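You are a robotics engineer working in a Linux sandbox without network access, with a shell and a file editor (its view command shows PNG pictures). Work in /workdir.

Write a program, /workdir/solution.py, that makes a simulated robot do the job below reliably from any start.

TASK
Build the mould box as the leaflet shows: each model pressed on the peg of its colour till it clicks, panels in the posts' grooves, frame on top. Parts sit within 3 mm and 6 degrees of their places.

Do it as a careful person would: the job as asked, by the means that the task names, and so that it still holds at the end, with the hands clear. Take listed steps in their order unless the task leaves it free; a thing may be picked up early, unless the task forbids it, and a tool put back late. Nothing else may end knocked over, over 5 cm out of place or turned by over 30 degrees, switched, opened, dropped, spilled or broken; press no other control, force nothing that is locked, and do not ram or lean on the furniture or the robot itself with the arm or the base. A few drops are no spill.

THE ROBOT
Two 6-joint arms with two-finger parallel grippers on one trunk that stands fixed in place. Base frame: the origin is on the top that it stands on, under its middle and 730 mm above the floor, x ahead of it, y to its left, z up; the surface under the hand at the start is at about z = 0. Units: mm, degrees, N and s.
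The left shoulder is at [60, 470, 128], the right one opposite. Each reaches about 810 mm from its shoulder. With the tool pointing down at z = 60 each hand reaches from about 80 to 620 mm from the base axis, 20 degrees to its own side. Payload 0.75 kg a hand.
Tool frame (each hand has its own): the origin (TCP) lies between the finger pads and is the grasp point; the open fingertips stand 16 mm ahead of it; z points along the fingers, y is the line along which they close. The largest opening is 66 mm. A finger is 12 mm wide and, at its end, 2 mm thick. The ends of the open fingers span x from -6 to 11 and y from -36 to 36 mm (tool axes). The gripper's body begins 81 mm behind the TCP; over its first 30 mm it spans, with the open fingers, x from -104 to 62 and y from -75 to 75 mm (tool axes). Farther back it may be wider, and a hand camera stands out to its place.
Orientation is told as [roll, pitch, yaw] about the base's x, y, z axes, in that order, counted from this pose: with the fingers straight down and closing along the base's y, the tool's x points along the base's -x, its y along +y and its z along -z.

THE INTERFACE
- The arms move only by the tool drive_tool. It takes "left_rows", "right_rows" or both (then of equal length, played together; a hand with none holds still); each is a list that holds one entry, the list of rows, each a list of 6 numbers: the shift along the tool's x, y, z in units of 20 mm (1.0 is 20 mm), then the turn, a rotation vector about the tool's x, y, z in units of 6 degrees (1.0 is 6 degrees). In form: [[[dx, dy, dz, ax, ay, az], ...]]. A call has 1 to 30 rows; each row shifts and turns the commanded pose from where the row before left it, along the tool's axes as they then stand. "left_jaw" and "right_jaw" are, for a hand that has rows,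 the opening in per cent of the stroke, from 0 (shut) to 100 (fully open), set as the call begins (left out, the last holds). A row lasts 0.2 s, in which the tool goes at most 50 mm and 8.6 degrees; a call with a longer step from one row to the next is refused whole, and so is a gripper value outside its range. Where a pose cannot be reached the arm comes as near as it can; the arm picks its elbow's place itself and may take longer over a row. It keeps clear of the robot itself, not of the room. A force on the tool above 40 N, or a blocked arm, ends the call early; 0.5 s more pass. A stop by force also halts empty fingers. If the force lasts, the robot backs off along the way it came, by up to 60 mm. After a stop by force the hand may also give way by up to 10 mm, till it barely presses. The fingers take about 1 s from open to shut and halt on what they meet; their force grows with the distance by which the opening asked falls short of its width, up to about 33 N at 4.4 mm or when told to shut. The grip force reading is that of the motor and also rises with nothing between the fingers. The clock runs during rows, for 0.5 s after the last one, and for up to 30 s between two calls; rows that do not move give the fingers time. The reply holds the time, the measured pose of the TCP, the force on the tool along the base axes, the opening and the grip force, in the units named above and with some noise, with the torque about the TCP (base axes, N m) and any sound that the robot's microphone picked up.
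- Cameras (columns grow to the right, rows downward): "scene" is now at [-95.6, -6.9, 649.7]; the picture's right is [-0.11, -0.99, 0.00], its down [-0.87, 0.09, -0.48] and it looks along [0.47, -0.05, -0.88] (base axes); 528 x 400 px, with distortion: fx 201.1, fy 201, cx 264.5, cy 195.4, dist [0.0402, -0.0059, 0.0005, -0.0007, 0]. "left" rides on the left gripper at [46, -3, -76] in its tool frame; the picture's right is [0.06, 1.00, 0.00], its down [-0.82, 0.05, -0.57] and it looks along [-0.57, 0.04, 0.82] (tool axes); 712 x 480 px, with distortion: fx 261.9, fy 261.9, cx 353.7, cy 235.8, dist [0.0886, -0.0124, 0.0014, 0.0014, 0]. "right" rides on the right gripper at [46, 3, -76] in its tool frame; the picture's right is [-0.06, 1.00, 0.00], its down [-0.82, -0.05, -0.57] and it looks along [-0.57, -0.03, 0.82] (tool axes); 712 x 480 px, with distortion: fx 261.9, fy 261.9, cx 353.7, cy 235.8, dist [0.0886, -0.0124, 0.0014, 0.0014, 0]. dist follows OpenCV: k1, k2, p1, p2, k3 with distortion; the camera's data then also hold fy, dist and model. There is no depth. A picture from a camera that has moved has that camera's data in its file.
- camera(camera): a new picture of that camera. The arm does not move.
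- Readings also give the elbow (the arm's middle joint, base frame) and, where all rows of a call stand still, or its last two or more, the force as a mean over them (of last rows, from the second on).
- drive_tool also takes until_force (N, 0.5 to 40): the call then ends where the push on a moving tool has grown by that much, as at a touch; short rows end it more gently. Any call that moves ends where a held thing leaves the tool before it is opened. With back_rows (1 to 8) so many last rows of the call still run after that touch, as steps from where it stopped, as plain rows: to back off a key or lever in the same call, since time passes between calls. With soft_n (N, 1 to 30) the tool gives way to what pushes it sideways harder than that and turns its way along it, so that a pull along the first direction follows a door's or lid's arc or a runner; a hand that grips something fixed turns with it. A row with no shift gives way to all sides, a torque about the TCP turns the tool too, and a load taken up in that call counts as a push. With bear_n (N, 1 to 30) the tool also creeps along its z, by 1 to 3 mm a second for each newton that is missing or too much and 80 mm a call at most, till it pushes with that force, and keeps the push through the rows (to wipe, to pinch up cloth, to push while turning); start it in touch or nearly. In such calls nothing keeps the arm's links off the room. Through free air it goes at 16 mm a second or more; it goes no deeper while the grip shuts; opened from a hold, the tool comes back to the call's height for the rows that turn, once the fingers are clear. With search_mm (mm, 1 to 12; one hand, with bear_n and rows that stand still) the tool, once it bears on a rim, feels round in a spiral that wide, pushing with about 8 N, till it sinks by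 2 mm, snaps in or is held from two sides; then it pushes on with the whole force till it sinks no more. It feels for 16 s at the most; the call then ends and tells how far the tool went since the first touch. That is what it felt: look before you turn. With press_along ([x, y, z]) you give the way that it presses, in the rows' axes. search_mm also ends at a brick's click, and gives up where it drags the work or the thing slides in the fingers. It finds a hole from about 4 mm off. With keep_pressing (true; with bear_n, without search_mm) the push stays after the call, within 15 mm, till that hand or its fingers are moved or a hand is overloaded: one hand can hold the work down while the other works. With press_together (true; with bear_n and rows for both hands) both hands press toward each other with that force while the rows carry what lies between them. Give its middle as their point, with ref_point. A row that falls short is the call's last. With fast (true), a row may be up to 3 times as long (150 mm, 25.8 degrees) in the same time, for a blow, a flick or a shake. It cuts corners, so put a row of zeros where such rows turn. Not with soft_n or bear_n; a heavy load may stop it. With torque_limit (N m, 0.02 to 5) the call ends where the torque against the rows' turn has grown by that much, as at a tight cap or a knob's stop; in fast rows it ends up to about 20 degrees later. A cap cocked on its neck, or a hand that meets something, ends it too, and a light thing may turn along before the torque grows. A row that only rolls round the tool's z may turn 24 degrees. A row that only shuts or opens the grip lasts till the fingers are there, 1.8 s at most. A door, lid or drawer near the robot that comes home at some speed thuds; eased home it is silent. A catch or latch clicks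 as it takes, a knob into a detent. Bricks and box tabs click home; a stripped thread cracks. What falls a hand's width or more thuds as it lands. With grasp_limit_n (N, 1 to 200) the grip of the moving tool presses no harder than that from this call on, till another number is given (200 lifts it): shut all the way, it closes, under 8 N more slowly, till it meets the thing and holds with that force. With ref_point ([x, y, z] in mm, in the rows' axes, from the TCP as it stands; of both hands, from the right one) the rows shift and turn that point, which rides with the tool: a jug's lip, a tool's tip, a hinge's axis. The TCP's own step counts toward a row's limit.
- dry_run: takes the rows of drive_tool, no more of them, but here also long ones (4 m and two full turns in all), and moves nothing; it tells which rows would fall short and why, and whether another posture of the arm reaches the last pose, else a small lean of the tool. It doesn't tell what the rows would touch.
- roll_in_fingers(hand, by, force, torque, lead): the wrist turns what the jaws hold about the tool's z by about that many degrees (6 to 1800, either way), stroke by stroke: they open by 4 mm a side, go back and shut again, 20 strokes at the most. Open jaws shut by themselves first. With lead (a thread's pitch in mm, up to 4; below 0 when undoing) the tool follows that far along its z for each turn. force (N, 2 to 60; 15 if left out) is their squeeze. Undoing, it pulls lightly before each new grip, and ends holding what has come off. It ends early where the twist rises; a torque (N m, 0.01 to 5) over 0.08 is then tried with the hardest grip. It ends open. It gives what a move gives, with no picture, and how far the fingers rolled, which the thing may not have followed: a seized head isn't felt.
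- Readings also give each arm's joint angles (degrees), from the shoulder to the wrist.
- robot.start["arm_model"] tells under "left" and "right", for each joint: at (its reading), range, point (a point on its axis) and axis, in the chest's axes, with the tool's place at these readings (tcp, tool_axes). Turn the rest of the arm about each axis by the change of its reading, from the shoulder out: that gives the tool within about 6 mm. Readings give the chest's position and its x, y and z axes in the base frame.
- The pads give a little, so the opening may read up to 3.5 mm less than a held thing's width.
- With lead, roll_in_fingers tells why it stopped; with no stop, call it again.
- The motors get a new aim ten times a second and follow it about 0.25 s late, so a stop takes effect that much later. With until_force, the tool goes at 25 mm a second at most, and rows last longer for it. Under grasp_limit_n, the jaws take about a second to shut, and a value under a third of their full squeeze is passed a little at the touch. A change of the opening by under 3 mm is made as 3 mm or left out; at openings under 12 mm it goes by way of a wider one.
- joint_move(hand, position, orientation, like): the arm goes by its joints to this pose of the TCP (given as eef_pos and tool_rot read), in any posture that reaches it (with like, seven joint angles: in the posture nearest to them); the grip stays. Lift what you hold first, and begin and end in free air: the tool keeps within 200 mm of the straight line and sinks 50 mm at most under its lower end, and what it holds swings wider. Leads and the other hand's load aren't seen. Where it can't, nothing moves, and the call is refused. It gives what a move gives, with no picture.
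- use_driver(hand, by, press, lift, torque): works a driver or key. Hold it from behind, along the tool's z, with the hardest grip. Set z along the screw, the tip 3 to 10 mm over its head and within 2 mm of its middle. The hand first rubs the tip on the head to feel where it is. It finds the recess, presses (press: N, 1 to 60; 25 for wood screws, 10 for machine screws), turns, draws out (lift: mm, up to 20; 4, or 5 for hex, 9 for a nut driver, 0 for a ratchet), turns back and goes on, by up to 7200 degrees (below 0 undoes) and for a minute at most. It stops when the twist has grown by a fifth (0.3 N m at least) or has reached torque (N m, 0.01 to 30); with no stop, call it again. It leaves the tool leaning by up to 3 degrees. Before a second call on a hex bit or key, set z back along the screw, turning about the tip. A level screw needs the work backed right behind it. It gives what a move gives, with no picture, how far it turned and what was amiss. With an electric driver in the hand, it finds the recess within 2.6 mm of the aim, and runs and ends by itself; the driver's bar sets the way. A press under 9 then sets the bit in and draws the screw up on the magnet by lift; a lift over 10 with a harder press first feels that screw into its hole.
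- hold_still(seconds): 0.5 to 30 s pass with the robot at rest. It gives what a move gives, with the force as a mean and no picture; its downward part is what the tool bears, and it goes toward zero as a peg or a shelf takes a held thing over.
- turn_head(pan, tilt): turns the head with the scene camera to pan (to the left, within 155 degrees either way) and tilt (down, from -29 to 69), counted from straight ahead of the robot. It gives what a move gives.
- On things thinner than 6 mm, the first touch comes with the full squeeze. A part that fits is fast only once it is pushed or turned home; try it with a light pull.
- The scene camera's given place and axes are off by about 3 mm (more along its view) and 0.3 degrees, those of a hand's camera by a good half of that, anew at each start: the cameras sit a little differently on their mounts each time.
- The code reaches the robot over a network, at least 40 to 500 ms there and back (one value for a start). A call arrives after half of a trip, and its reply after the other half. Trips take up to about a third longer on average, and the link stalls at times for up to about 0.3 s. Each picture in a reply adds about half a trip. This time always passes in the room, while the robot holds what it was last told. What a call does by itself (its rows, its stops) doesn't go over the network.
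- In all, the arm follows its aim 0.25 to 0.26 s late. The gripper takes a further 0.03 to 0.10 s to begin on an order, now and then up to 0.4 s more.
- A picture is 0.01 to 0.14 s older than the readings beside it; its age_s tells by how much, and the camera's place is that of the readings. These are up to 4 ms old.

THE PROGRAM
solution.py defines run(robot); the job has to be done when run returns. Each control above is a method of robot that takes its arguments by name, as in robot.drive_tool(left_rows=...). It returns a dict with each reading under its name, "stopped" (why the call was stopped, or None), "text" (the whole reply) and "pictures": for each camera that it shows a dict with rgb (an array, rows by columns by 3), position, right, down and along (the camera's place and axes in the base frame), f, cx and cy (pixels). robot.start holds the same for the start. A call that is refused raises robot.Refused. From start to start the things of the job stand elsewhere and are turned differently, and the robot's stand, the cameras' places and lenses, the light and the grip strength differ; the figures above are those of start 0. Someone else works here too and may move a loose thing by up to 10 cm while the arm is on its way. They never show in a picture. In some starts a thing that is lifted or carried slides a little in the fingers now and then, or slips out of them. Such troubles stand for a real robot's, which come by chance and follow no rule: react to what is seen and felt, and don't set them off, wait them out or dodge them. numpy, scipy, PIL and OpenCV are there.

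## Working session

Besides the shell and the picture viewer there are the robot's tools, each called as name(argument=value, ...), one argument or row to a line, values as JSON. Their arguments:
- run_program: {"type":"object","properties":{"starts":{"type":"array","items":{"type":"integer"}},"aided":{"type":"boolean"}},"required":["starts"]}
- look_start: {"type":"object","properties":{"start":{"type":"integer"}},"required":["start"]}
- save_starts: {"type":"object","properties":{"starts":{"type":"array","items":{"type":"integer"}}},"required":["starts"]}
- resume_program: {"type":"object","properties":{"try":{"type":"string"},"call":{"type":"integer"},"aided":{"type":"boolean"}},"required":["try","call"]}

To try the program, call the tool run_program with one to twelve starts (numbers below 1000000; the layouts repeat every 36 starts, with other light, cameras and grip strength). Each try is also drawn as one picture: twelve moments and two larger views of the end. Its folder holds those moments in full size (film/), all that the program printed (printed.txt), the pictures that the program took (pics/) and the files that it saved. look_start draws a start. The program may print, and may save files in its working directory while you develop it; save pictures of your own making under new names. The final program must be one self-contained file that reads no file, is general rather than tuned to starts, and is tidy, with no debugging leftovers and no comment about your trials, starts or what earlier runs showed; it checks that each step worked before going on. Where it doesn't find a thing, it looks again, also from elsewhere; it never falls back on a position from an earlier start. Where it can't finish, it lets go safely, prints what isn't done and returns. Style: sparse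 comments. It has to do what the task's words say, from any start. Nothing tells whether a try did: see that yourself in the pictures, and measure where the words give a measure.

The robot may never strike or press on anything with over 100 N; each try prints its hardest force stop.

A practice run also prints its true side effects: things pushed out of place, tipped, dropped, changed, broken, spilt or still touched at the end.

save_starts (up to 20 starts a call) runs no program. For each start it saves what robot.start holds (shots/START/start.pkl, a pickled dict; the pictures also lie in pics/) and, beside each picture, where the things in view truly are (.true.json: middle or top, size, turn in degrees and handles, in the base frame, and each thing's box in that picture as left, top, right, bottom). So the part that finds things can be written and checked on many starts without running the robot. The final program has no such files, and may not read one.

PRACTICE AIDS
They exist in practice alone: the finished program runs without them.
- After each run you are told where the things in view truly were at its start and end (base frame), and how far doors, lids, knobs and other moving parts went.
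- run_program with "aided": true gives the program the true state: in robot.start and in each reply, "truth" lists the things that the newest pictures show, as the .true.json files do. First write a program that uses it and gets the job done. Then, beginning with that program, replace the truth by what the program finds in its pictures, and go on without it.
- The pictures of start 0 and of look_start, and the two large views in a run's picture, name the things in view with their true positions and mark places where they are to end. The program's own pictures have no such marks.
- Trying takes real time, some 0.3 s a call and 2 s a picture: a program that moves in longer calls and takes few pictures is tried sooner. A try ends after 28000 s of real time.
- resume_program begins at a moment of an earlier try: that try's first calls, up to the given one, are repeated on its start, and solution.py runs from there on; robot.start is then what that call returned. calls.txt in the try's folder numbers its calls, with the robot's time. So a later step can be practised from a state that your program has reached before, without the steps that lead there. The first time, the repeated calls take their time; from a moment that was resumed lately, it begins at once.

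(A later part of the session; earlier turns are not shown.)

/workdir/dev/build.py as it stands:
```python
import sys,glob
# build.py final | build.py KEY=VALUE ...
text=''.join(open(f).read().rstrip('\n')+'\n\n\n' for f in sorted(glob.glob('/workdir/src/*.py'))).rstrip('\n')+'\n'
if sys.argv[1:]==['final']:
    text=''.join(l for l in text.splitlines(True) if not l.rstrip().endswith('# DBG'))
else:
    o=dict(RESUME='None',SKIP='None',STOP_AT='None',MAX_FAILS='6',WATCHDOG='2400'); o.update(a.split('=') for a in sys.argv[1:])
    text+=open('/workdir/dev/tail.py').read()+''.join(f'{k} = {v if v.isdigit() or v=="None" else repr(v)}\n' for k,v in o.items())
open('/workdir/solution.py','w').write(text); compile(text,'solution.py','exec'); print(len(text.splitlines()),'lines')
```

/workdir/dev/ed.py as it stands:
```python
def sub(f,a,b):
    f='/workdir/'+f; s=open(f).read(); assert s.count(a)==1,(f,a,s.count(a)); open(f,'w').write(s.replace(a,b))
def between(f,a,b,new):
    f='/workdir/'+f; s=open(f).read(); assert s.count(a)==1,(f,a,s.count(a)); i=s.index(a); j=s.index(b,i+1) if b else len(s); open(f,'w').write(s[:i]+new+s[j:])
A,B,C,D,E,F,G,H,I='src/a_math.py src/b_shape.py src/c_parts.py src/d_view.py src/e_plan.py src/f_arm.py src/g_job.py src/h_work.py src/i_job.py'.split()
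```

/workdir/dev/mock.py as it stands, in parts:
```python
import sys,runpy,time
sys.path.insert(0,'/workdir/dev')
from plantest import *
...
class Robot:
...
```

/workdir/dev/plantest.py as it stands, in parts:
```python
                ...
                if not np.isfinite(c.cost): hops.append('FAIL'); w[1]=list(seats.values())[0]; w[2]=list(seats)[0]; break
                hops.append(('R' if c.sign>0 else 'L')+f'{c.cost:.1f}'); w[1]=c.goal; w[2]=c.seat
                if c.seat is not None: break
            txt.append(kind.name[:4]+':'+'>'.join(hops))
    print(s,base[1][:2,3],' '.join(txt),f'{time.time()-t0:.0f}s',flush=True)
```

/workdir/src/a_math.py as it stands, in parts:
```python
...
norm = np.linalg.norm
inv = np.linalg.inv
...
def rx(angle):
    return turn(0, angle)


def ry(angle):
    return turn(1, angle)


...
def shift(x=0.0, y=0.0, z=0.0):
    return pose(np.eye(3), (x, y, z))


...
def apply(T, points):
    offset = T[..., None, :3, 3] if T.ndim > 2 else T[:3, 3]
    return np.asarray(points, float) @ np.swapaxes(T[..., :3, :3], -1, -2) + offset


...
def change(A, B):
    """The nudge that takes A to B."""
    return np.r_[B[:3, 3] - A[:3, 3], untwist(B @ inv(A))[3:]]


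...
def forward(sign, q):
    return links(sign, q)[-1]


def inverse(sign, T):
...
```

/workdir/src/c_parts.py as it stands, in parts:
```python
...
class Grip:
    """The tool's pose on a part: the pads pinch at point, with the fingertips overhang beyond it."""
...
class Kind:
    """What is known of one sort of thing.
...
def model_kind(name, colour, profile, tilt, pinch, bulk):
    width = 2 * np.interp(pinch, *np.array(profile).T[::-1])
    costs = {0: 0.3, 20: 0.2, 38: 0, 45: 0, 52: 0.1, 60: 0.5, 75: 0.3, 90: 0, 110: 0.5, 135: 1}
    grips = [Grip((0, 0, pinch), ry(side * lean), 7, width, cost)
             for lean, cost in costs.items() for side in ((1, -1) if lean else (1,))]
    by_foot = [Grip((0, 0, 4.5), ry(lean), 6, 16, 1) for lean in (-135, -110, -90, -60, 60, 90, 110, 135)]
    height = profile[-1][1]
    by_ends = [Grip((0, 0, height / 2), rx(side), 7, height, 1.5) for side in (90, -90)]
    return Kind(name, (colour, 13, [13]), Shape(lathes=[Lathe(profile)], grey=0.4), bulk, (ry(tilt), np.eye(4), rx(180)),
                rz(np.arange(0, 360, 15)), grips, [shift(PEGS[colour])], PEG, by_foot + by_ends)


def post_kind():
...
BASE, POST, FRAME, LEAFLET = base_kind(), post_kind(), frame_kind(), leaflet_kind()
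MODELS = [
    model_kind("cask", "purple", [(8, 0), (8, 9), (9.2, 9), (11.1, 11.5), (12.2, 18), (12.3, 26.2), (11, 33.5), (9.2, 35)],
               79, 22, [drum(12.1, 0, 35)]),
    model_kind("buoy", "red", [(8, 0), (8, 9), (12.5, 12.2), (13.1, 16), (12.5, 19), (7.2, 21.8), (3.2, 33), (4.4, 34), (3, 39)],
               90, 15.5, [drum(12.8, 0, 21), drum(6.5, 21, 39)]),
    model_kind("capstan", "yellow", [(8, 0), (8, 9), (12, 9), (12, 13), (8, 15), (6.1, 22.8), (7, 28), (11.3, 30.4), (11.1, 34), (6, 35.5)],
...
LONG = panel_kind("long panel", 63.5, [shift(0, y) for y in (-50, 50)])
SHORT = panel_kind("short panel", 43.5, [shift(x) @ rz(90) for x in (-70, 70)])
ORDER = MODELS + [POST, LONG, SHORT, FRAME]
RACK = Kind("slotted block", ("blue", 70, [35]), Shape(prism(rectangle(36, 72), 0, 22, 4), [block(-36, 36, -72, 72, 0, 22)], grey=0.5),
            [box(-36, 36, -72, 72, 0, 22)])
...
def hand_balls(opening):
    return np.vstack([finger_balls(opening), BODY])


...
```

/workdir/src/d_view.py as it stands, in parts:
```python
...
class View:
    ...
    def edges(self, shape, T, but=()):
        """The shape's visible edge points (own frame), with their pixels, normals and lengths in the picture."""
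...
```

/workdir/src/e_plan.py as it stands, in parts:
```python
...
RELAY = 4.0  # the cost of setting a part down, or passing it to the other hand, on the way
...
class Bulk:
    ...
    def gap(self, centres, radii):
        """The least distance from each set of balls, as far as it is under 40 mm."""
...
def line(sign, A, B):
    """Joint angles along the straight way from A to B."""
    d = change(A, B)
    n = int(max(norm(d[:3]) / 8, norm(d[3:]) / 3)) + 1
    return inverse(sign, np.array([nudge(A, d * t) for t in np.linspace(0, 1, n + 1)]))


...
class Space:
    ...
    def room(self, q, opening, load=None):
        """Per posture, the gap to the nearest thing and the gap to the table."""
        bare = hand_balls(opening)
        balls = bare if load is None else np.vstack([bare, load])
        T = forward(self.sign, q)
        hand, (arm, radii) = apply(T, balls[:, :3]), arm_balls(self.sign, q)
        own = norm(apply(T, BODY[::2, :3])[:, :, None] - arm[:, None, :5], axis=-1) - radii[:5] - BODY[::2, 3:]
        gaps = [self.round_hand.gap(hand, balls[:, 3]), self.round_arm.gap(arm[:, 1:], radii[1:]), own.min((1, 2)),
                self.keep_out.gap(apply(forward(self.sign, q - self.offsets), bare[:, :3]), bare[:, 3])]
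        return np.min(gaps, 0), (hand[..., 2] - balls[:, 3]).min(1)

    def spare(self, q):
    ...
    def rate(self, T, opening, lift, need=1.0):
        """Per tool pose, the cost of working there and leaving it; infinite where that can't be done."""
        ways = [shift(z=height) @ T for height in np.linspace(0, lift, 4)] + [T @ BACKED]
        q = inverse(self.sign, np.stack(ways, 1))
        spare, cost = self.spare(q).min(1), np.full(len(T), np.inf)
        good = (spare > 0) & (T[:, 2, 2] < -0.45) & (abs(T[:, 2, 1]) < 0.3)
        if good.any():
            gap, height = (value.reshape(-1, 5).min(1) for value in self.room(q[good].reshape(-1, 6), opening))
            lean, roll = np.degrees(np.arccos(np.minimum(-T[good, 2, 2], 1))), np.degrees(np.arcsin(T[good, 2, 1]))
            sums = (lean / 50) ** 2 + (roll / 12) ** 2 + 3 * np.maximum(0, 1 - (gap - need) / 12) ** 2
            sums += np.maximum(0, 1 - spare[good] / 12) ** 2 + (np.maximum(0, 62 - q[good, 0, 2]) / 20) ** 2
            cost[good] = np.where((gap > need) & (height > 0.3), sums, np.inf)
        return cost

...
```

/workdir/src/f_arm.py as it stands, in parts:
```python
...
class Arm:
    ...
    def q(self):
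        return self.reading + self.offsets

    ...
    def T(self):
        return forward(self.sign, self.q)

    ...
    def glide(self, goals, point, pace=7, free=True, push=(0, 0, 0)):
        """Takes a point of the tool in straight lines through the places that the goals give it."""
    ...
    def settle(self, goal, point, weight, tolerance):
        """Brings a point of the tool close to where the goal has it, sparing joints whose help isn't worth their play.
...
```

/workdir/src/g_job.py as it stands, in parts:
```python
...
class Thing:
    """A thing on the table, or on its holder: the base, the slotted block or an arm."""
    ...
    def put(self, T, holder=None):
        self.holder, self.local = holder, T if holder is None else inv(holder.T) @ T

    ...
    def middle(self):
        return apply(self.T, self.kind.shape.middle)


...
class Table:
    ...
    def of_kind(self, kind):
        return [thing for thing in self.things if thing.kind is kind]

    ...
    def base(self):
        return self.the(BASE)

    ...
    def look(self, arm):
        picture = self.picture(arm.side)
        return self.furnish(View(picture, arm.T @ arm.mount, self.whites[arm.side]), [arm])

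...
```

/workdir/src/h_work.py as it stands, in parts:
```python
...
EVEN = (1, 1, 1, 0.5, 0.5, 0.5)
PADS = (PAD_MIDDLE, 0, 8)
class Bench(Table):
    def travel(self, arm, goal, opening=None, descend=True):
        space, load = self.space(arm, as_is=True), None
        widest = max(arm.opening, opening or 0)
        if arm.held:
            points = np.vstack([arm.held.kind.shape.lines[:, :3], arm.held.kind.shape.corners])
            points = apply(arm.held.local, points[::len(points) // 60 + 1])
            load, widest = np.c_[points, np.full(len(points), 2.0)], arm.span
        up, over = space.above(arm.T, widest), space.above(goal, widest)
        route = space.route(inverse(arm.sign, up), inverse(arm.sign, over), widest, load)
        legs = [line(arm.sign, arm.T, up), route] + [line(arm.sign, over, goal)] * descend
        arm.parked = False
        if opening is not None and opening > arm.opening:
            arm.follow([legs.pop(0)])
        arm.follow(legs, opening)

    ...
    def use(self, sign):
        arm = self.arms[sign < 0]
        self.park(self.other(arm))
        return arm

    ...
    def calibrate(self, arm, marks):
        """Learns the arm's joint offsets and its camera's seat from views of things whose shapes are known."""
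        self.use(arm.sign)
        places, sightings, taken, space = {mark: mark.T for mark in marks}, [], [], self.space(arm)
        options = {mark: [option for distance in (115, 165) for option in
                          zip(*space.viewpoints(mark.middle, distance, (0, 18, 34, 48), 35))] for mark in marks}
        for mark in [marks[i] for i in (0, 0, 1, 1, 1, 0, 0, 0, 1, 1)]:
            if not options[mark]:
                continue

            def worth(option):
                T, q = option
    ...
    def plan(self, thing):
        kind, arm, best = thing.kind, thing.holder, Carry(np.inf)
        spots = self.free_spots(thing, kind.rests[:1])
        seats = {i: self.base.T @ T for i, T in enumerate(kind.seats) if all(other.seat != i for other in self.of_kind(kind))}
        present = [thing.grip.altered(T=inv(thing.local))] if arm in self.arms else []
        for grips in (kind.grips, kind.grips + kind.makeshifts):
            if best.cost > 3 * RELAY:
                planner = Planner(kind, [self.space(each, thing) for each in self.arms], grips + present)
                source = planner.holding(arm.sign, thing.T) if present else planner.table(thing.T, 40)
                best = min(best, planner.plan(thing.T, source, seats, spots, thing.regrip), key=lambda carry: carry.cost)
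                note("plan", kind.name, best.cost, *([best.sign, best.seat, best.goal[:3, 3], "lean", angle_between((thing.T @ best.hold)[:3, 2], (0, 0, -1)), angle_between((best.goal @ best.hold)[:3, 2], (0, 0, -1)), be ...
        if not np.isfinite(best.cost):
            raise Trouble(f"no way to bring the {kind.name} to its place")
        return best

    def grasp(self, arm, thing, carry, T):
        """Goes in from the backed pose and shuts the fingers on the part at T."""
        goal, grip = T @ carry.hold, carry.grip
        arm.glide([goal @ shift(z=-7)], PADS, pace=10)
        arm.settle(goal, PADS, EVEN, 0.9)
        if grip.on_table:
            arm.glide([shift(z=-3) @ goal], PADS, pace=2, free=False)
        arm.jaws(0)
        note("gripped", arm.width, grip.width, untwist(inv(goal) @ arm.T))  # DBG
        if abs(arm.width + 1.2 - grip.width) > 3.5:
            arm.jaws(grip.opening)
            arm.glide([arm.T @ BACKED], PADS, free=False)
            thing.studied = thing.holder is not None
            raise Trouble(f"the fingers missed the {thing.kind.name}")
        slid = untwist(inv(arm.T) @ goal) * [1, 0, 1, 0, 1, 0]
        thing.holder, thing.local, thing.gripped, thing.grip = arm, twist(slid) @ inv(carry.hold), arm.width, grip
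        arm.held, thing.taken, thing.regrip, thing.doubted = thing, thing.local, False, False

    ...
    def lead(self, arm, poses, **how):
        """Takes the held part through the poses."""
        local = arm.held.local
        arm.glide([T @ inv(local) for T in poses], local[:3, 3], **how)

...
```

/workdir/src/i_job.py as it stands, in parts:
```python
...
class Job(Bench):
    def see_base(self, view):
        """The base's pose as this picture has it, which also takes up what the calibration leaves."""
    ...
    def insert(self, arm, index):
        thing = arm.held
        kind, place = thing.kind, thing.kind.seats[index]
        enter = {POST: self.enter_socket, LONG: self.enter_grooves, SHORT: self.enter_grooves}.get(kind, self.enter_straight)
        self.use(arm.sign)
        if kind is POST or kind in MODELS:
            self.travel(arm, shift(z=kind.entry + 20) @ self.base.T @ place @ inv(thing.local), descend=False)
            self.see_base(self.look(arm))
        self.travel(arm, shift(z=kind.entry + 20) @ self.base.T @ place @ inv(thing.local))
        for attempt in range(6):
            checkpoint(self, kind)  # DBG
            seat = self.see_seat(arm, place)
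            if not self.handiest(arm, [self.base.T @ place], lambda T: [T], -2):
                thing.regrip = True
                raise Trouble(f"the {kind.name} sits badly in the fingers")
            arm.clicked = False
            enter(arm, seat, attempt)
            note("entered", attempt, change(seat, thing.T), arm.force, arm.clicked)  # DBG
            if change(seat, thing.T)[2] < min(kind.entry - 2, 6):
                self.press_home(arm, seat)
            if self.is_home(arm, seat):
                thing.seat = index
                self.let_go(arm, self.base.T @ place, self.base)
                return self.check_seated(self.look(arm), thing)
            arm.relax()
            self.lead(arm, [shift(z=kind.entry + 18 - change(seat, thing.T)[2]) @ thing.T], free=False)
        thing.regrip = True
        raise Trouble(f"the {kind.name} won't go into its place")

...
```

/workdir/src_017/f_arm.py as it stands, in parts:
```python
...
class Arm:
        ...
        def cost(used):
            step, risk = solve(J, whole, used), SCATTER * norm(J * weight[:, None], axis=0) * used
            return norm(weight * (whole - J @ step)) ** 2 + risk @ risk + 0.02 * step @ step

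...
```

```bash
cd /workdir && cat > dev/e4.py <<'E'
from ed import *
between(C,"    by_foot = [","    return Kind(name, (colour",'''    height = profile[-1][1]
    by_foot = [Grip((0, 0, 4.5), ry(lean), 6, 16, 1) for lean in (-135, -110, -90, -60, 60, 90, 110, 135)]
    by_head = [Grip((0, 0, height - 4), ry(lean), 4, width_at(height - 4), 1.5) for lean in (-60, -45, 45, 60)]
    by_ends = [Grip((x, 0, height / 2), rx(side), overhang, height, 1.5 + abs(x) / 3)
               for side in (90, -90) for x, overhang in ((0, 6), (-4, 3), (4, 3))]
''')
sub(C,'''    width = 2 * np.interp(pinch, *np.array(profile).T[::-1])
    costs''','''    def width_at(z):
        return 2 * np.interp(z, *np.array(profile).T[::-1])

    costs''')
sub(C,"ry(side * lean), 7, width, cost)","ry(side * lean), 7, width_at(pinch), cost)")
sub(C,"by_foot + by_ends)","by_foot + by_head + by_ends)")
sub(E,'''        gaps = [self.round_hand.gap(hand, balls[:, 3]), self.round_arm.gap(arm[:, 1:], radii[1:]), own.min((1, 2)),
                self.keep_out.gap(apply(forward(self.sign, q - self.offsets), bare[:, :3]), bare[:, 3])]
        return np.min(gaps, 0), (hand[..., 2] - balls[:, 3]).min(1)
''','''        gaps = [self.round_hand.gap(hand, balls[:, 3]), self.round_arm.gap(arm[:, 1:], radii[1:]), own.min((1, 2))]
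        return np.min(gaps + [self.allowance(q, opening) + 9], 0), (hand[..., 2] - balls[:, 3]).min(1)

    def allowance(self, q, opening):
        """Per posture, about how far the hand is from where the robot refuses to take it."""
        balls = hand_balls(opening)
        return self.keep_out.gap(apply(forward(self.sign, q - self.offsets), balls[:, :3]), balls[:, 3])
''')
sub(E,'''        bare = hand_balls(opening)
        balls = bare if load is None else np.vstack([bare, load])
''','''        balls = hand_balls(opening) if load is None else np.vstack([hand_balls(opening), load])
''')
sub(E,'''            cost[good] = np.where(''','''            sums += 5 * np.maximum(0, 1 - self.allowance(q[good, 0], opening) / 12) ** 2
            cost[good] = np.where(''')
sub(H,"if best.cost > 3 * RELAY:","if best.cost > 2 * RELAY:")
sub(H,'''        arm.glide([goal @ shift(z=-7)], PADS, pace=10)
        arm.settle(goal, PADS, EVEN, 0.9)
''','''        try:
            arm.glide([goal @ shift(z=-7)], PADS, pace=10)
            arm.settle(goal, PADS, EVEN, 0.9)
        except Unreachable:
            if norm(change(arm.T, goal)) > 4:
                raise
''')
E
cd dev && python3 e4.py && cat > plans.py <<'E'
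from fake import *
for s in map(int,sys.argv[1:]):
    j=fake(s); t0=time.time(); txt=[]
    for kind in ORDER:
        for t in sorted(j.of_kind(kind),key=lambda t:-abs(t.middle[1])):
            hops=[]
            for hop in range(4):
                try: c=j.plan(t)
                except Trouble: hops.append('FAIL'); t.seat=[i for i in range(4) if i not in[u.seat for u in j.of_kind(kind)]][0]; t.put(j.base.T@kind.seats[t.seat],j.base); break
                hops.append(('R' if c.sign>0 else 'L')+f'{c.cost:.1f}'+('m' if c.grip in kind.makeshifts else '')+('h' if c.onward else '')); t.put(c.goal); t.seat=c.seat
                if c.onward:
                    a=j.arms[c.onward.sign<0]; t.holder,t.local,t.grip=a,inv(c.onward.hold),c.onward.grip; a.reading=inverse(a.sign,c.goal@c.onward.hold)
                if c.seat is not None: break
            txt.append(kind.name[:2]+':'+'>'.join(hops))
    print(s,' '.join(txt),f'{time.time()-t0:.0f}s',flush=True)
E
cat > fake.py <<'E'
import sys,time; sys.path.insert(0,'/workdir/dev')
from mock import *
import core
core.trace=core.note=core.show=core.check=lambda *a:None
def fake(s):
    r=Robot(s); j=Job(r); j.things=[Thing(k,T) for k,T,_ in r.W]
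    for t in j.things:
        t.studied=True
        if t.kind in(LONG,SHORT) and j.of_kind(RACK): t.put(t.T,j.of_kind(RACK)[0])
    return j
E
(timeout 560 python3 plans.py 29 35 3 17 24 21 22 13 0 1 2 4 5 6 7 8 9 10 > /tmp/p1.txt 2>&1 & timeout 560 python3 plans.py 11 12 14 15 16 18 19 20 23 25 26 27 28 30 31 32 33 34 > /tmp/p2.txt 2>&1; wait; cat /tmp/p1.txt /tmp/p2.txt)
```

```text
29 ca:R10.6m>R1.3 bu:R2.2 ca:L9.5m>R3.7 po:L0.0 po:R0.0 po:R0.0 po:R1.3 lo:L0.4 lo:L0.7 sh:L0.1 sh:R3.5 fr:R0.0 97s
35 ca:R1.2 bu:R8.2m>R2.2 ca:R5.9 po:L0.0 po:L0.0 po:L1.5 po:L1.3 lo:L0.4 lo:L0.4 sh:L0.1 sh:L6.1h>R0.8 fr:R0.0 28s
3 ca:R10.6m>R1.3 bu:R6.4>R2.1 ca:R3.2 po:L0.0 po:L0.2 po:L0.4 po:R0.0 lo:L0.0 lo:L1.0 sh:L0.1 sh:L2.4 fr:R0.0 71s
17 ca:R1.3 bu:R7.9m ca:R7.5>R3.2 po:L0.0 po:L0.2 po:R2.8 po:R0.4 lo:L0.5 lo:L1.4 sh:L0.2 sh:L6.1h>R0.8 fr:R0.0 27s
24 ca:L1.6 bu:R2.1 ca:R3.2 po:L0.5 po:L0.0 po:R0.5 po:R1.6 lo:L0.4 lo:L0.7 sh:L0.9 sh:R3.1 fr:R0.0 6s
21 ca:R1.9 bu:R2.2 ca:R8.0>R3.2 po:L0.6 po:L0.0 po:R0.4 po:R0.4 lo:L0.0 lo:L0.7 sh:L0.1 sh:L4.4 fr:R0.0 31s
22 ca:R1.2 bu:R6.3>R2.2 ca:R8.7m>R3.2 po:L0.5 po:L0.0 po:R0.1 po:R0.5 lo:L0.5 lo:L0.4 sh:L0.1 sh:L6.1h>R0.8 fr:R0.0 46s
13 ca:R1.2 bu:R4.4 ca:R5.0m po:L0.0 po:L0.0 po:L0.0 po:L0.4 lo:L0.0 lo:L0.0 sh:L0.1 sh:L0.9 fr:R0.0 18s
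0 ca:L3.8 bu:R5.0 ca:R3.2 po:L0.0 po:L0.4 po:L1.5 po:R0.4 lo:L0.0 lo:L1.3 sh:L0.2 sh:L3.7 fr:R0.0 4s
1 ca:R1.2 bu:R3.0 ca:R7.7>R3.2 po:L0.0 po:L0.5 po:L1.3 po:R0.0 lo:L0.1 lo:L5.8h>R0.2 sh:L0.6 sh:L1.8 fr:R0.0 11s
2 ca:R5.6>R1.2 bu:R3.4 ca:R8.0>R3.2 po:L0.0 po:L0.0 po:L1.2 po:R0.0 lo:L0.0 lo:L5.8h>R0.2 sh:L0.6 sh:L1.3 fr:R0.0 36s
4 ca:R1.3 bu:R2.3 ca:L7.6>R3.2 po:L0.0 po:L0.1 po:L1.3 po:R0.4 lo:L0.0 lo:L5.9h>R0.2 sh:L0.6 sh:L1.3 fr:R0.0 9s
5 ca:R1.4 bu:R6.4>R2.1 ca:R3.3 po:L0.0 po:L0.1 po:R2.2 po:R0.9 lo:L0.1 lo:L0.7 sh:L0.9 sh:R3.9 fr:R0.0 8s
6 ca:R1.2 bu:R2.2 ca:R3.2 po:L0.0 po:L0.4 po:L1.1 po:R2.8 lo:L0.2 lo:L1.7 sh:L0.1 sh:L4.2 fr:R0.0 4s
7 ca:R1.3 bu:R2.1 ca:R4.7 po:L0.4 po:L5.0>R0.4 po:L4.2>R0.1 po:L4.1 lo:L1.7 lo:L5.8h>R0.2 sh:L1.6 sh:L6.1h>R0.8 fr:R0.0 8s
8 ca:R3.5 bu:R7.4>R2.2 ca:L7.6>R3.2 po:L0.0 po:R0.0 po:L0.4 po:R0.6 lo:L0.0 lo:L6.1h>R0.0 sh:L1.1 sh:L1.3 fr:R0.0 18s
9 ca:R5.6>R1.3 bu:R2.2 ca:R5.4 po:L0.0 po:L0.0 po:R2.0 po:R0.1 lo:L0.1 lo:L0.4 sh:L0.9 sh:R3.8 fr:R0.0 11s
10 ca:R1.2 bu:R3.0 ca:R3.5 po:L1.5 po:L1.4 po:R0.0 po:R0.8 lo:L6.1h>R0.0 lo:L5.8h>R0.2 sh:L4.2 sh:L4.5 fr:R0.0 6s
11 ca:R1.2 bu:R2.1 ca:R3.8 po:L0.0 po:L0.0 po:R0.0 po:R1.5 lo:L0.0 lo:L0.7 sh:L0.1 sh:L1.3 fr:R0.9 5s
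12 ca:R2.5 bu:R6.7>R2.2 ca:R9.4>R3.4 po:L0.0 po:R0.4 po:R0.0 po:R0.0 lo:L0.8 lo:L1.9 sh:L1.3 sh:R2.0 fr:R0.0 34s
14 ca:L1.5 bu:R2.3 ca:R8.1>R3.3 po:L0.0 po:L0.2 po:L3.1 po:R0.0 lo:L0.3 lo:L1.3 sh:L0.9 sh:L6.0h>R0.6 fr:R0.0 41s
15 ca:R1.2 bu:R2.1 ca:R7.4>R3.3 po:L0.0 po:L0.0 po:R0.4 po:R0.0 lo:L0.0 lo:L0.4 sh:L0.9 sh:L6.0h>R0.6 fr:R0.0 17s
16 ca:R1.8 bu:R7.5>R2.2 ca:R3.4 po:L0.0 po:L0.0 po:L0.6 po:R0.3 lo:L0.0 lo:L0.4 sh:L0.2 sh:R5.6 fr:R0.0 12s
18 ca:R1.2 bu:R2.2 ca:R7.4>R3.2 po:L0.0 po:L0.0 po:L0.2 po:R0.0 lo:L0.0 lo:L0.5 sh:L0.1 sh:L1.5 fr:R0.6 13s
19 ca:L1.2 bu:R4.2 ca:R3.2 po:L0.0 po:L0.1 po:L1.4 po:L1.3 lo:L0.0 lo:L5.8h>R0.2 sh:L0.6 sh:L1.4 fr:R0.3 6s
20 ca:R2.3 bu:R7.8m>R2.1 ca:R3.6 po:L0.4 po:R1.7 po:R0.5 po:R0.4 lo:L1.5 lo:L5.8h>R0.2 sh:L1.7 sh:R4.5 fr:R0.0 30s
23 ca:L1.3 bu:R4.3 ca:R3.2 po:L0.0 po:L0.0 po:L0.0 po:L0.1 lo:L0.0 lo:L0.0 sh:L0.1 sh:L0.9 fr:R0.0 7s
25 ca:R1.4 bu:R2.3 ca:R3.2 po:L0.0 po:L0.0 po:L1.3 po:R0.0 lo:L0.4 lo:L0.5 sh:L0.1 sh:R2.8 fr:R0.0 5s
26 ca:R2.8 bu:R2.8 ca:R8.4>R3.2 po:L0.0 po:R0.0 po:R0.0 po:L0.5 lo:L0.2 lo:L0.5 sh:L0.1 sh:L6.1h>R0.8 fr:R0.0 36s
27 ca:R2.8 bu:R2.2 ca:R4.1 po:L0.0 po:R0.0 po:R0.4 po:L0.5 lo:L0.0 lo:L0.3 sh:L0.9 sh:L5.9h>R0.6 fr:R0.0 6s
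28 ca:R1.3 bu:R3.0 ca:R7.4>R3.3 po:L0.6 po:L0.0 po:L0.0 po:L0.4 lo:L0.0 lo:L0.0 sh:L0.2 sh:L0.9 fr:R0.0 12s
30 ca:R1.4 bu:R2.2 ca:R7.4>R3.2 po:R0.0 po:L0.5 po:R0.7 po:R0.0 lo:R1.6 lo:R2.3 sh:R0.9 sh:R2.1 fr:R0.0 13s
31 ca:R1.2 bu:R2.7 ca:L3.2 po:L0.1 po:L1.4 po:R0.4 po:R0.2 lo:L0.9 lo:L4.0 sh:L1.4 sh:R5.8 fr:R0.0 7s
32 ca:R3.3 bu:R7.3>R2.3 ca:R3.2 po:L0.0 po:L0.0 po:L1.3 po:R0.0 lo:L0.4 lo:L0.4 sh:L0.1 sh:L6.1h>R0.8 fr:R0.0 14s
33 ca:R1.2 bu:R4.7 ca:R7.5>R3.2 po:L0.0 po:L0.1 po:R0.0 po:L1.4 lo:L0.0 lo:L5.8h>R0.2 sh:L0.7 sh:L1.0 fr:R0.0 15s
34 ca:R1.3 bu:R3.4 ca:R7.8>R3.2 po:L0.7 po:R0.0 po:R0.0 po:R2.6 lo:L1.9 lo:R4.9 sh:L2.1 sh:R2.8 fr:R0.0 15s
```

```bash
cd /workdir && python3 dev/build.py MAX_FAILS=12 WATCHDOG=540 && (timeout -s INT 550 python3 dev/mock.py 29 > /tmp/m1.txt 2>&1 & timeout -s INT 550 python3 dev/mock.py 10 s d m > /tmp/m2.txt 2>&1; wait; tail -n 30 /tmp/m1.txt /tmp/m2.txt)
```

```text
2005 lines
==> /tmp/m1.txt <==
the base isn't where it was
the base isn't where it was
the base isn't where it was
the base isn't where it was
the base isn't where it was
the base isn't where it was
the base isn't where it was
the base isn't where it was
the base isn't where it was
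the base isn't where it was
the base isn't where it was
the base isn't where it was
stopped early
calls 150 sim 352.2 real 141 cpu 139
post 114.2; post 116.5; post 88.2; post 316.1; short panel 112.7; short panel 144.0; long panel 221.5; long panel 249.4; frame 280.6; buoy 145.8; cask 0.0; capstan 139.3; 
==> /tmp/m2.txt <==
the base isn't where it was
the base isn't where it was
MOCK drop buoy [297.31  20.5    0.  ]
the buoy slipped out of the fingers
the base isn't where it was
MOCK drop buoy [ 419.93 -238.75    0.  ]
the buoy slipped out of the fingers
MOCK slide buoy
the base isn't where it was
the base isn't where it was
the base isn't where it was
the base isn't where it was
the base isn't where it was
the base isn't where it was
MOCK slide buoy
the base isn't where it was
stopped early
calls 178 sim 407.4 real 138 cpu 135
post 94.5; post 416.8; post 228.8; post 299.1; short panel 349.9; short panel 333.2; long panel 314.2; long panel 315.0; frame 256.0; buoy 150.0; cask 0.2; capstan 283.7; 
```

```bash
cd /workdir && grep -v '   \. ' /tmp/mock29/log.txt | grep -v spots | sed -n '30,62p' | sed -e 's/  */ /g' | cut -c1-150; cat dev/fits.py
```

```text
 41 121.0 fit 17 slotted block 0.79 2614 [351.82 132.21 0.21]
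 41 121.0 calibration left slotted block [-0.36 0.03 -0.14 -0.27 0.05 -0.83] [ 0.84 -1.17 1.11 -0.08 -0.08 -0.08] [1.06 1.23 0.65 0.56 0.87 0.58] [[35
 43 124.7 fit 18 slotted block 0.82 2116 [351.71 132.23 0.31]
 43 124.7 calibration left slotted block [-0.36 0. -0.1 -0.27 0.02 -0.82] [ 0.92 -1.2 1.2 -0.07 -0.1 -0.1 ] [1.18 1.24 0.73 0.58 0.79 0.43 1.08] [[351
 43 124.7 == cask
 46 135.3 fit 19 cask 0.86 207 [ 114.61 -340.98 8.69]
 46 135.3 plan cask inf
 46 135.3 plan cask 17.69 1 None [ 222.15 -252.15 8.7 ] lean 31.03 31.00 None
 49 143.1 fit 20 cask 0.86 335 [ 114.47 -340.8 8.7 ]
 52 147.4 gripped 15 16 [-0.1 -0.02 0. 0.01 0. -0. ]
 56 158.7 fit 21 held cask 0.90 334 [-1.76 0.12 8.8 ] [-0.14 0.13 0.37] [-0.01 -0.1 0.03] 
 58 162.7 set down [ 2.1 1.2 -0.44 0.43 0.29 -0.28] [0 0 0]
 62 167.2 fit 22 cask 0.93 282 [ 224.35 -250.98 8.71]
 62 167.2 == cask
 62 167.2 plan cask 1.25 1 0 [268.97 -74.31 15.95] lean 40.96 38.00 None
 66 179.1 fit 23 cask 0.87 268 [ 224.12 -251.07 8.21]
 69 183.6 gripped 23.50 24.50 [-0.07 0.01 -0.02 -0.01 -0.04 0. ]
 73 195.5 fit 24 base 0.83 734 [268.36 -73.57 16.12] [-0.61 0.74 0.17 -0.01 0.04 0.4 ]
 74 198.2 == cask
 75 198.2 fit 25 held cask 0.83 276 [15.92 0.02 26.59] [-0.06 0.04 0.12] [ 0.07 -0.65 -0.06] 
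 75 198.2 fit 26 base 0.84 1298 [268.38 -73.76 15.84] [ 0.02 -0.19 -0.16 0. -0.01 0.02]
 75 198.2 handiest [0.56]
 76 200.1 hover [ 0.18 -0.01 11.02 0.04 0.01 -0.03]
 77 202.2 touch [0. 0.] [ 0.27 -0.26 2.72 -0.03 0. -0.02] [0 0 0]
 78 203.9 entered 0 [ 0.27 -0.32 -0.12 -0.12 -0.11 0.04] [0 0 0] False
 79 205.4 bear 5 [ 0.21 -0.32 -0.14 -0.07 -0.03 -0.04] [0 0 0] True
 83 209.9 fit 27 base 0.85 1660 [268.4 -73.81 15.89] [ 0.02 -0.05 -0.11 -0.06 -0.01 0.02]
 83 209.9 fit 28 seated cask 0.80 260 [268.64 -74.37 15.4 ] [ 0.24 -0.56 -0.5 -0.04 0.16 -0. ]
 83 209.9 == buoy
 86 218.1 fit 29 buoy 0.79 381 [ 169.56 -312.21 13.5 ]
 86 218.1 plan buoy 2.20 1 0 [267.66 -35.81 16. ] lean 38.08 52.00 None
 89 227.1 fit 30 buoy 0.81 493 [ 169.35 -312.19 13.21]
 92 231.4 gripped 25.04 26.04 [ 0.02 0.07 0.05 0. -0.04 0.05]
# fits.py RUN n1 n2 ... [z=zoom] [h=halfsize]: overlays of numbered fits
from core import *
a=[x for x in sys.argv[2:] if '=' not in x]; o=dict(z='2',h='0',nc='3',raw='0'); o.update(x.split('=') for x in sys.argv[2:] if '=' in x)
run=sys.argv[1] if sys.argv[1][0]=='/' else '/workdir/runs/'+sys.argv[1]; z=float(o['z']); ims=[]
for grp in a:
    im=None
    for k,n in enumerate(grp.split('+')):
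        call,cam,name,share,uv=pickle.load(open(f'{run}/fit{int(n):03d}.pkl','rb'))
        if im is None:
            rgb=cv2.imread(picfile(run,call))[...,::-1]; im=canvas(rgb,z,215/np.percentile(rgb,98)); c=(uv.min(0)+uv.max(0))/2 if len(uv) else (356,240); title=f'{n} {name} {share:.2f}'
        if o['raw']=='0': dots(im,uv,z,[(0,255,0),(255,0,255)][k%2],.9)
    if float(o['h']): im=crop(im,c,float(o['h']),z)
    cv2.putText(im,title,(4,16),0,.55,(0,255,255),1,cv2.LINE_AA); ims.append(im)
sheet(ims,min(int(o['nc']),len(ims)))
```

```bash
cd /workdir && grep -v '   \. ' /tmp/mock29/log.txt | grep -v spots | sed -n '63,72p' | sed -e 's/  */ /g' | cut -c1-150; cd dev; n=$(grep "fit .* base" /tmp/mock29/log.txt | awk '$1>92{print $4}' | head -1); python3 fits.py /tmp/mock29 24 $n z=1
```

```text
 95 240.0 fit 31 base 0.00 0 [268.4 -73.81 16. ] [ 0. 0. 0. 0. 0. -0.]
 95 240.0 !! TROUBLE Lost the base isn't where it was
 95 240.0 == buoy
 98 245.1 fit 32 leaflet 0.68 726 [467.19 -56.52 0.49]
 98 245.1 fit 33 base 0.86 483 [268.55 -74.01 16.53]
 98 245.1 fit 34 slotted block 0.73 414 [351.15 132.96 0.19]
 98 245.1 fit 35 frame 0.55 484 [ 352.4 -332.67 0.07]
 98 245.1 world leaflet[537. -58. 137.]-1:-1 base[268. -74. 8.]-89:-1 slotted block[352. 132. 11.]-55:-1 short panel[308. 101. 34.]-55:-1 short panel[
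 98 245.1 plan buoy 1.58 1 0 [267.66 -35.81 16. ] lean 0.05 52.04 None
 100 250.2 fit 36 base 0.00 0 [268.4 -73.81 16. ] [ 0. 0. 0. 0. 0. -0.]
```

View /workdir/view/a.png

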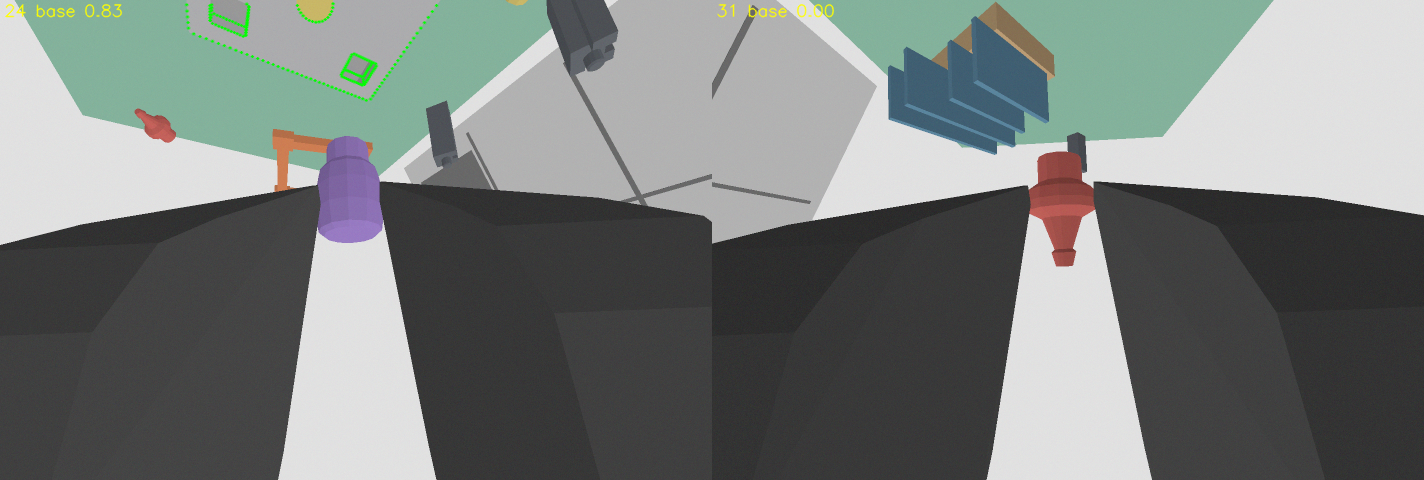

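```bash
cd /workdir && cat > dev/e5.py <<'E'
from ed import *
sub(H,"    def travel(self, arm, goal, opening=None, descend=True):\n",'''    def travel(self, arm, goal, opening=None, short=0.0):
        """Up, across and down to the goal, or to short above it."""
''')
sub(H,"legs = [line(arm.sign, arm.T, up), route] + [line(arm.sign, over, goal)] * descend","legs = [line(arm.sign, arm.T, up), route, line(arm.sign, over, shift(z=min(short, (over - goal)[2, 3])) @ goal)]")
between(I,"        self.use(arm.sign)\n        if kind is POST","        for attempt in range(6)",'''        short = 56 if kind is POST else 20 if kind in MODELS else 0
        self.travel(self.use(arm.sign), shift(z=kind.entry + 20) @ self.base.T @ place @ inv(thing.local), short=short)
        if short:
            view = self.look(arm)
            if view.edges(BASE.shape, self.base.T, [self.base])[3].sum() > 500:
                self.see_base(view)
            self.lead(arm, [shift(z=kind.entry + 20) @ self.base.T @ place], pace=12)
''')
E
cd dev && python3 e5.py && cd .. && python3 dev/build.py MAX_FAILS=14 WATCHDOG=540 && (timeout -s INT 550 python3 dev/mock.py 29 > /tmp/m1.txt 2>&1 & timeout -s INT 550 python3 dev/mock.py 10 s d m > /tmp/m2.txt 2>&1; wait; tail -n 40 /tmp/m1.txt /tmp/m2.txt)
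```

```text
2008 lines
==> /tmp/m1.txt <==
the capstan won't go into its place
the capstan isn't where it was
the capstan isn't where it was
the capstan isn't where it was
the capstan isn't where it was
the capstan isn't where it was
the capstan isn't where it was
the capstan isn't where it was
the capstan isn't where it was
the capstan isn't where it was
the capstan isn't where it was
Not done: capstan, post, long panel, short panel, frame
calls 269 sim 644.4 real 267 cpu 271
post 114.2; post 116.5; post 88.2; post 316.1; short panel 112.7; short panel 144.0; long panel 221.5; long panel 249.4; frame 280.6; buoy 0.2; cask 0.1; capstan 146.0; 
==> /tmp/m2.txt <==
MOCK drop post [ 209.96 -200.31    0.  ]
the post slipped out of the fingers
MOCK drop post [384.16   7.59   0.  ]
the post slipped out of the fingers
no way to bring the post to its place
the post isn't where it seemed to be
no way to bring the post to its place
MOCK slide post
MOCK slide post
MOCK drop post [306.38  34.23   0.  ]
the post slipped out of the fingers
MOCK drop post [ 233.87 -210.67    0.  ]
the post slipped out of the fingers
no way to bring the post to its place
no way to bring the post to its place
no way to bring the post to its place
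no way to bring the post to its place
no way to bring the post to its place
no way to bring the post to its place
no way to bring the post to its place
stopped early
calls 279 sim 641.4 real 316 cpu 298
post 131.8; post 82.1; post 0.3; post 78.7; short panel 349.9; short panel 333.2; long panel 314.2; long panel 315.0; frame 256.0; buoy 0.1; cask 0.2; capstan 0.1; 
```

```bash
cd /workdir && grep -v '   \. ' /tmp/mock29/log.txt | grep -v "spots\|fit .* base\|world" | awk '$1>110 && $1<260' | sed -e 's/  */ /g' | cut -c1-140 | grep -v "touch\|handiest\|hover\|held" | head -50; grep -v '   \. ' /tmp/mock10/log.txt | grep -E "TROUBLE|plan post|fit .* post|==" | tail -42| head -32 | cut -c1-140
```

```text
 111 271.4 fit 37 capstan 0.82 229 [376.26 -16.57 12.75]
 114 275.7 gripped 34.50 35.50 [ 0.21 0.27 -0.06 -0.04 0.03 0.02]
 120 292.2 set down [-0.08 1.86 -0.48 0.18 -0.22 0.13] [0 0 0]
 124 296.7 fit 39 capstan 0.71 555 [222.25 69.45 12.62]
 124 296.7 == capstan
 124 296.7 plan capstan 3.30 -1 0 [ 268.91 -111.26 16. ] lean 55.05 38.00 None
 129 312.1 fit 40 capstan 0.75 452 [223.68 67.71 12.01]
 132 316.6 gripped 23.00 24.00 [ 0.12 -0.18 0.05 0.02 -0. 0.03]
 137 330.8 == capstan
 144 342.4 entered 0 [ 2.88 -0.79 5.98 -0.11 0.2 0. ] [0 0 0] False
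 146 345.8 == capstan
 153 356.8 entered 1 [-0.8 -0.21 6.27 -0.4 -0.03 0.08] [0 0 0] False
 155 360.2 == capstan
 162 371.2 entered 2 [ 1.58 -2.11 6.35 -0.38 -0.17 0.02] [0 0 0] False
 164 374.6 == capstan
 171 385.4 entered 3 [ 1.55 1.01 6.2 -0.38 -0.05 0.09] [0 0 0] False
 173 388.8 == capstan
 180 400.0 entered 4 [-0.71 -1.47 6.22 -0.31 -0.08 0.08] [0 0 0] False
 182 403.4 == capstan
 189 414.6 entered 5 [ 2.6 -1.81 5.8 -0.16 0.09 -0.06] [0 0 0] False
 191 418.0 !! TROUBLE Trouble the capstan won't go into its place
 191 418.0 == capstan
 191 418.0 plan capstan 6.61 -1 None [ 130. -160. 0.] lean 29.85 29.59 None
 195 427.3 set down [ 1.15 -1.44 -0.4 -0.3 0.08 0.16] [0 0 0]
 199 431.8 fit 55 capstan 0.76 242 [ 131.29 -161.42 -0.3 ]
 199 431.8 == capstan
 199 431.8 plan capstan 6.05 1 None [ 130. -160. 0.] lean 0.06 0.00 None
 204 450.6 fit 56 capstan 0.36 467 [ 131.5 -158.84 0.34]
 204 450.6 !! TROUBLE Lost the capstan isn't where it was
 204 450.6 == capstan
 208 460.8 fit 57 leaflet 0.68 726 [467.23 -56.56 0.52]
 208 460.8 fit 59 slotted block 0.74 414 [351.07 132.96 0.19]
 208 460.8 fit 60 frame 0.54 484 [ 352.43 -332.68 0.07]
 208 460.8 plan capstan 6.18 1 None [ 130. -160. 0.] lean 0.06 0.00 None
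 211 471.0 fit 61 capstan 0.37 472 [ 131.52 -158.84 0.38]
 211 471.0 !! TROUBLE Lost the capstan isn't where it was
 211 471.0 == capstan
 215 481.2 fit 62 leaflet 0.68 726 [467.25 -56.49 0.53]
 215 481.2 fit 64 slotted block 0.73 414 [351.08 132.95 0.19]
 215 481.2 fit 65 frame 0.54 484 [ 352.33 -332.67 0.14]
 215 481.2 plan capstan 6.25 1 None [ 90. -200. 0.] lean 0.06 0.00 None
 218 491.4 fit 66 capstan 0.36 472 [ 131.43 -159.08 0.26]
 218 491.4 !! TROUBLE Lost the capstan isn't where it was
 218 491.4 == capstan
 222 501.6 fit 67 leaflet 0.68 726 [467.29 -56.52 0.49]
 222 501.6 fit 69 slotted block 0.73 414 [351.12 132.99 0.19]
 222 501.6 fit 70 frame 0.54 484 [ 352.4 -332.71 0.07]
 222 501.6 plan capstan 6.19 1 None [ 90. -160. 0.] lean 0.06 0.00 None
 225 511.8 fit 71 capstan 0.35 480 [ 131.9 -159.2 2.33]
 225 511.8 !! TROUBLE Lost the capstan isn't where it was
 209  488.0 == post
 213  498.9 fit 80 post 0.63 422 [320.84  15.45  11.47]
 213  498.9 plan post inf
 213  498.9 plan post inf
 213  498.9 !! TROUBLE Trouble no way to bring the post to its place
 213  498.9 == post
 215  502.2 fit 81 post 0.33 579 [379.37  44.04  11.  ]
 217  507.7 fit 82 post 0.89 229 [390.63  41.82  11.2 ]
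 217  507.7 plan post inf
 217  507.7 plan post inf
 217  507.7 !! TROUBLE Trouble no way to bring the post to its place
 217  507.7 == post
 220  515.3 fit 83 post 0.81 501 [92.41 -3.96  0.49]
 220  515.3 plan post 0.55 1 1 [ 272.86 -144.73    6.  ] lean 15.10 15.00 None
 224  529.2 fit 84 post 0.92 540 [92.46 -3.93  0.61]
 234  549.1 == post
 235  549.1 fit 86 held post 0.82 623 [13.76  0.04 58.38] [-0.18  0.09  0.43] [ 0.05 -0.02 -0.13] 
 245  572.3 == post
 246  572.3 fit 88 held post 0.82 623 [13.76  0.03 58.37] [ 0.01 -0.01 -0.01] [ 0.01 -0.01  0.01] 
 254  592.5 == post
 255  592.5 fit 90 held post 0.82 623 [13.77  0.04 58.37] [ 0.  0. -0.] [-0.01  0.01 -0.02] 
 263  612.3 == post
 264  612.3 fit 92 held post 0.82 623 [13.76  0.04 58.37] [-0.    0.    0.01] [ 0. -0.  0.] 
 271  631.0 == post
 272  631.0 fit 94 held post 0.82 623 [13.77  0.04 58.37] [ 0.  0. -0.] [-0. -0. -0.] 
 279  641.4 fit 97 seated post 0.90 494 [ 272.36 -144.9     6.89] [-0.21 -0.41  0.58 -0.28 -0.05 -0.16]
 279  641.4 == post
 279  641.4 plan post inf
 279  641.4 plan post inf
 279  641.4 !! TROUBLE Trouble no way to bring the post to its place
 279  641.4 == post
 279  641.4 plan post inf
```

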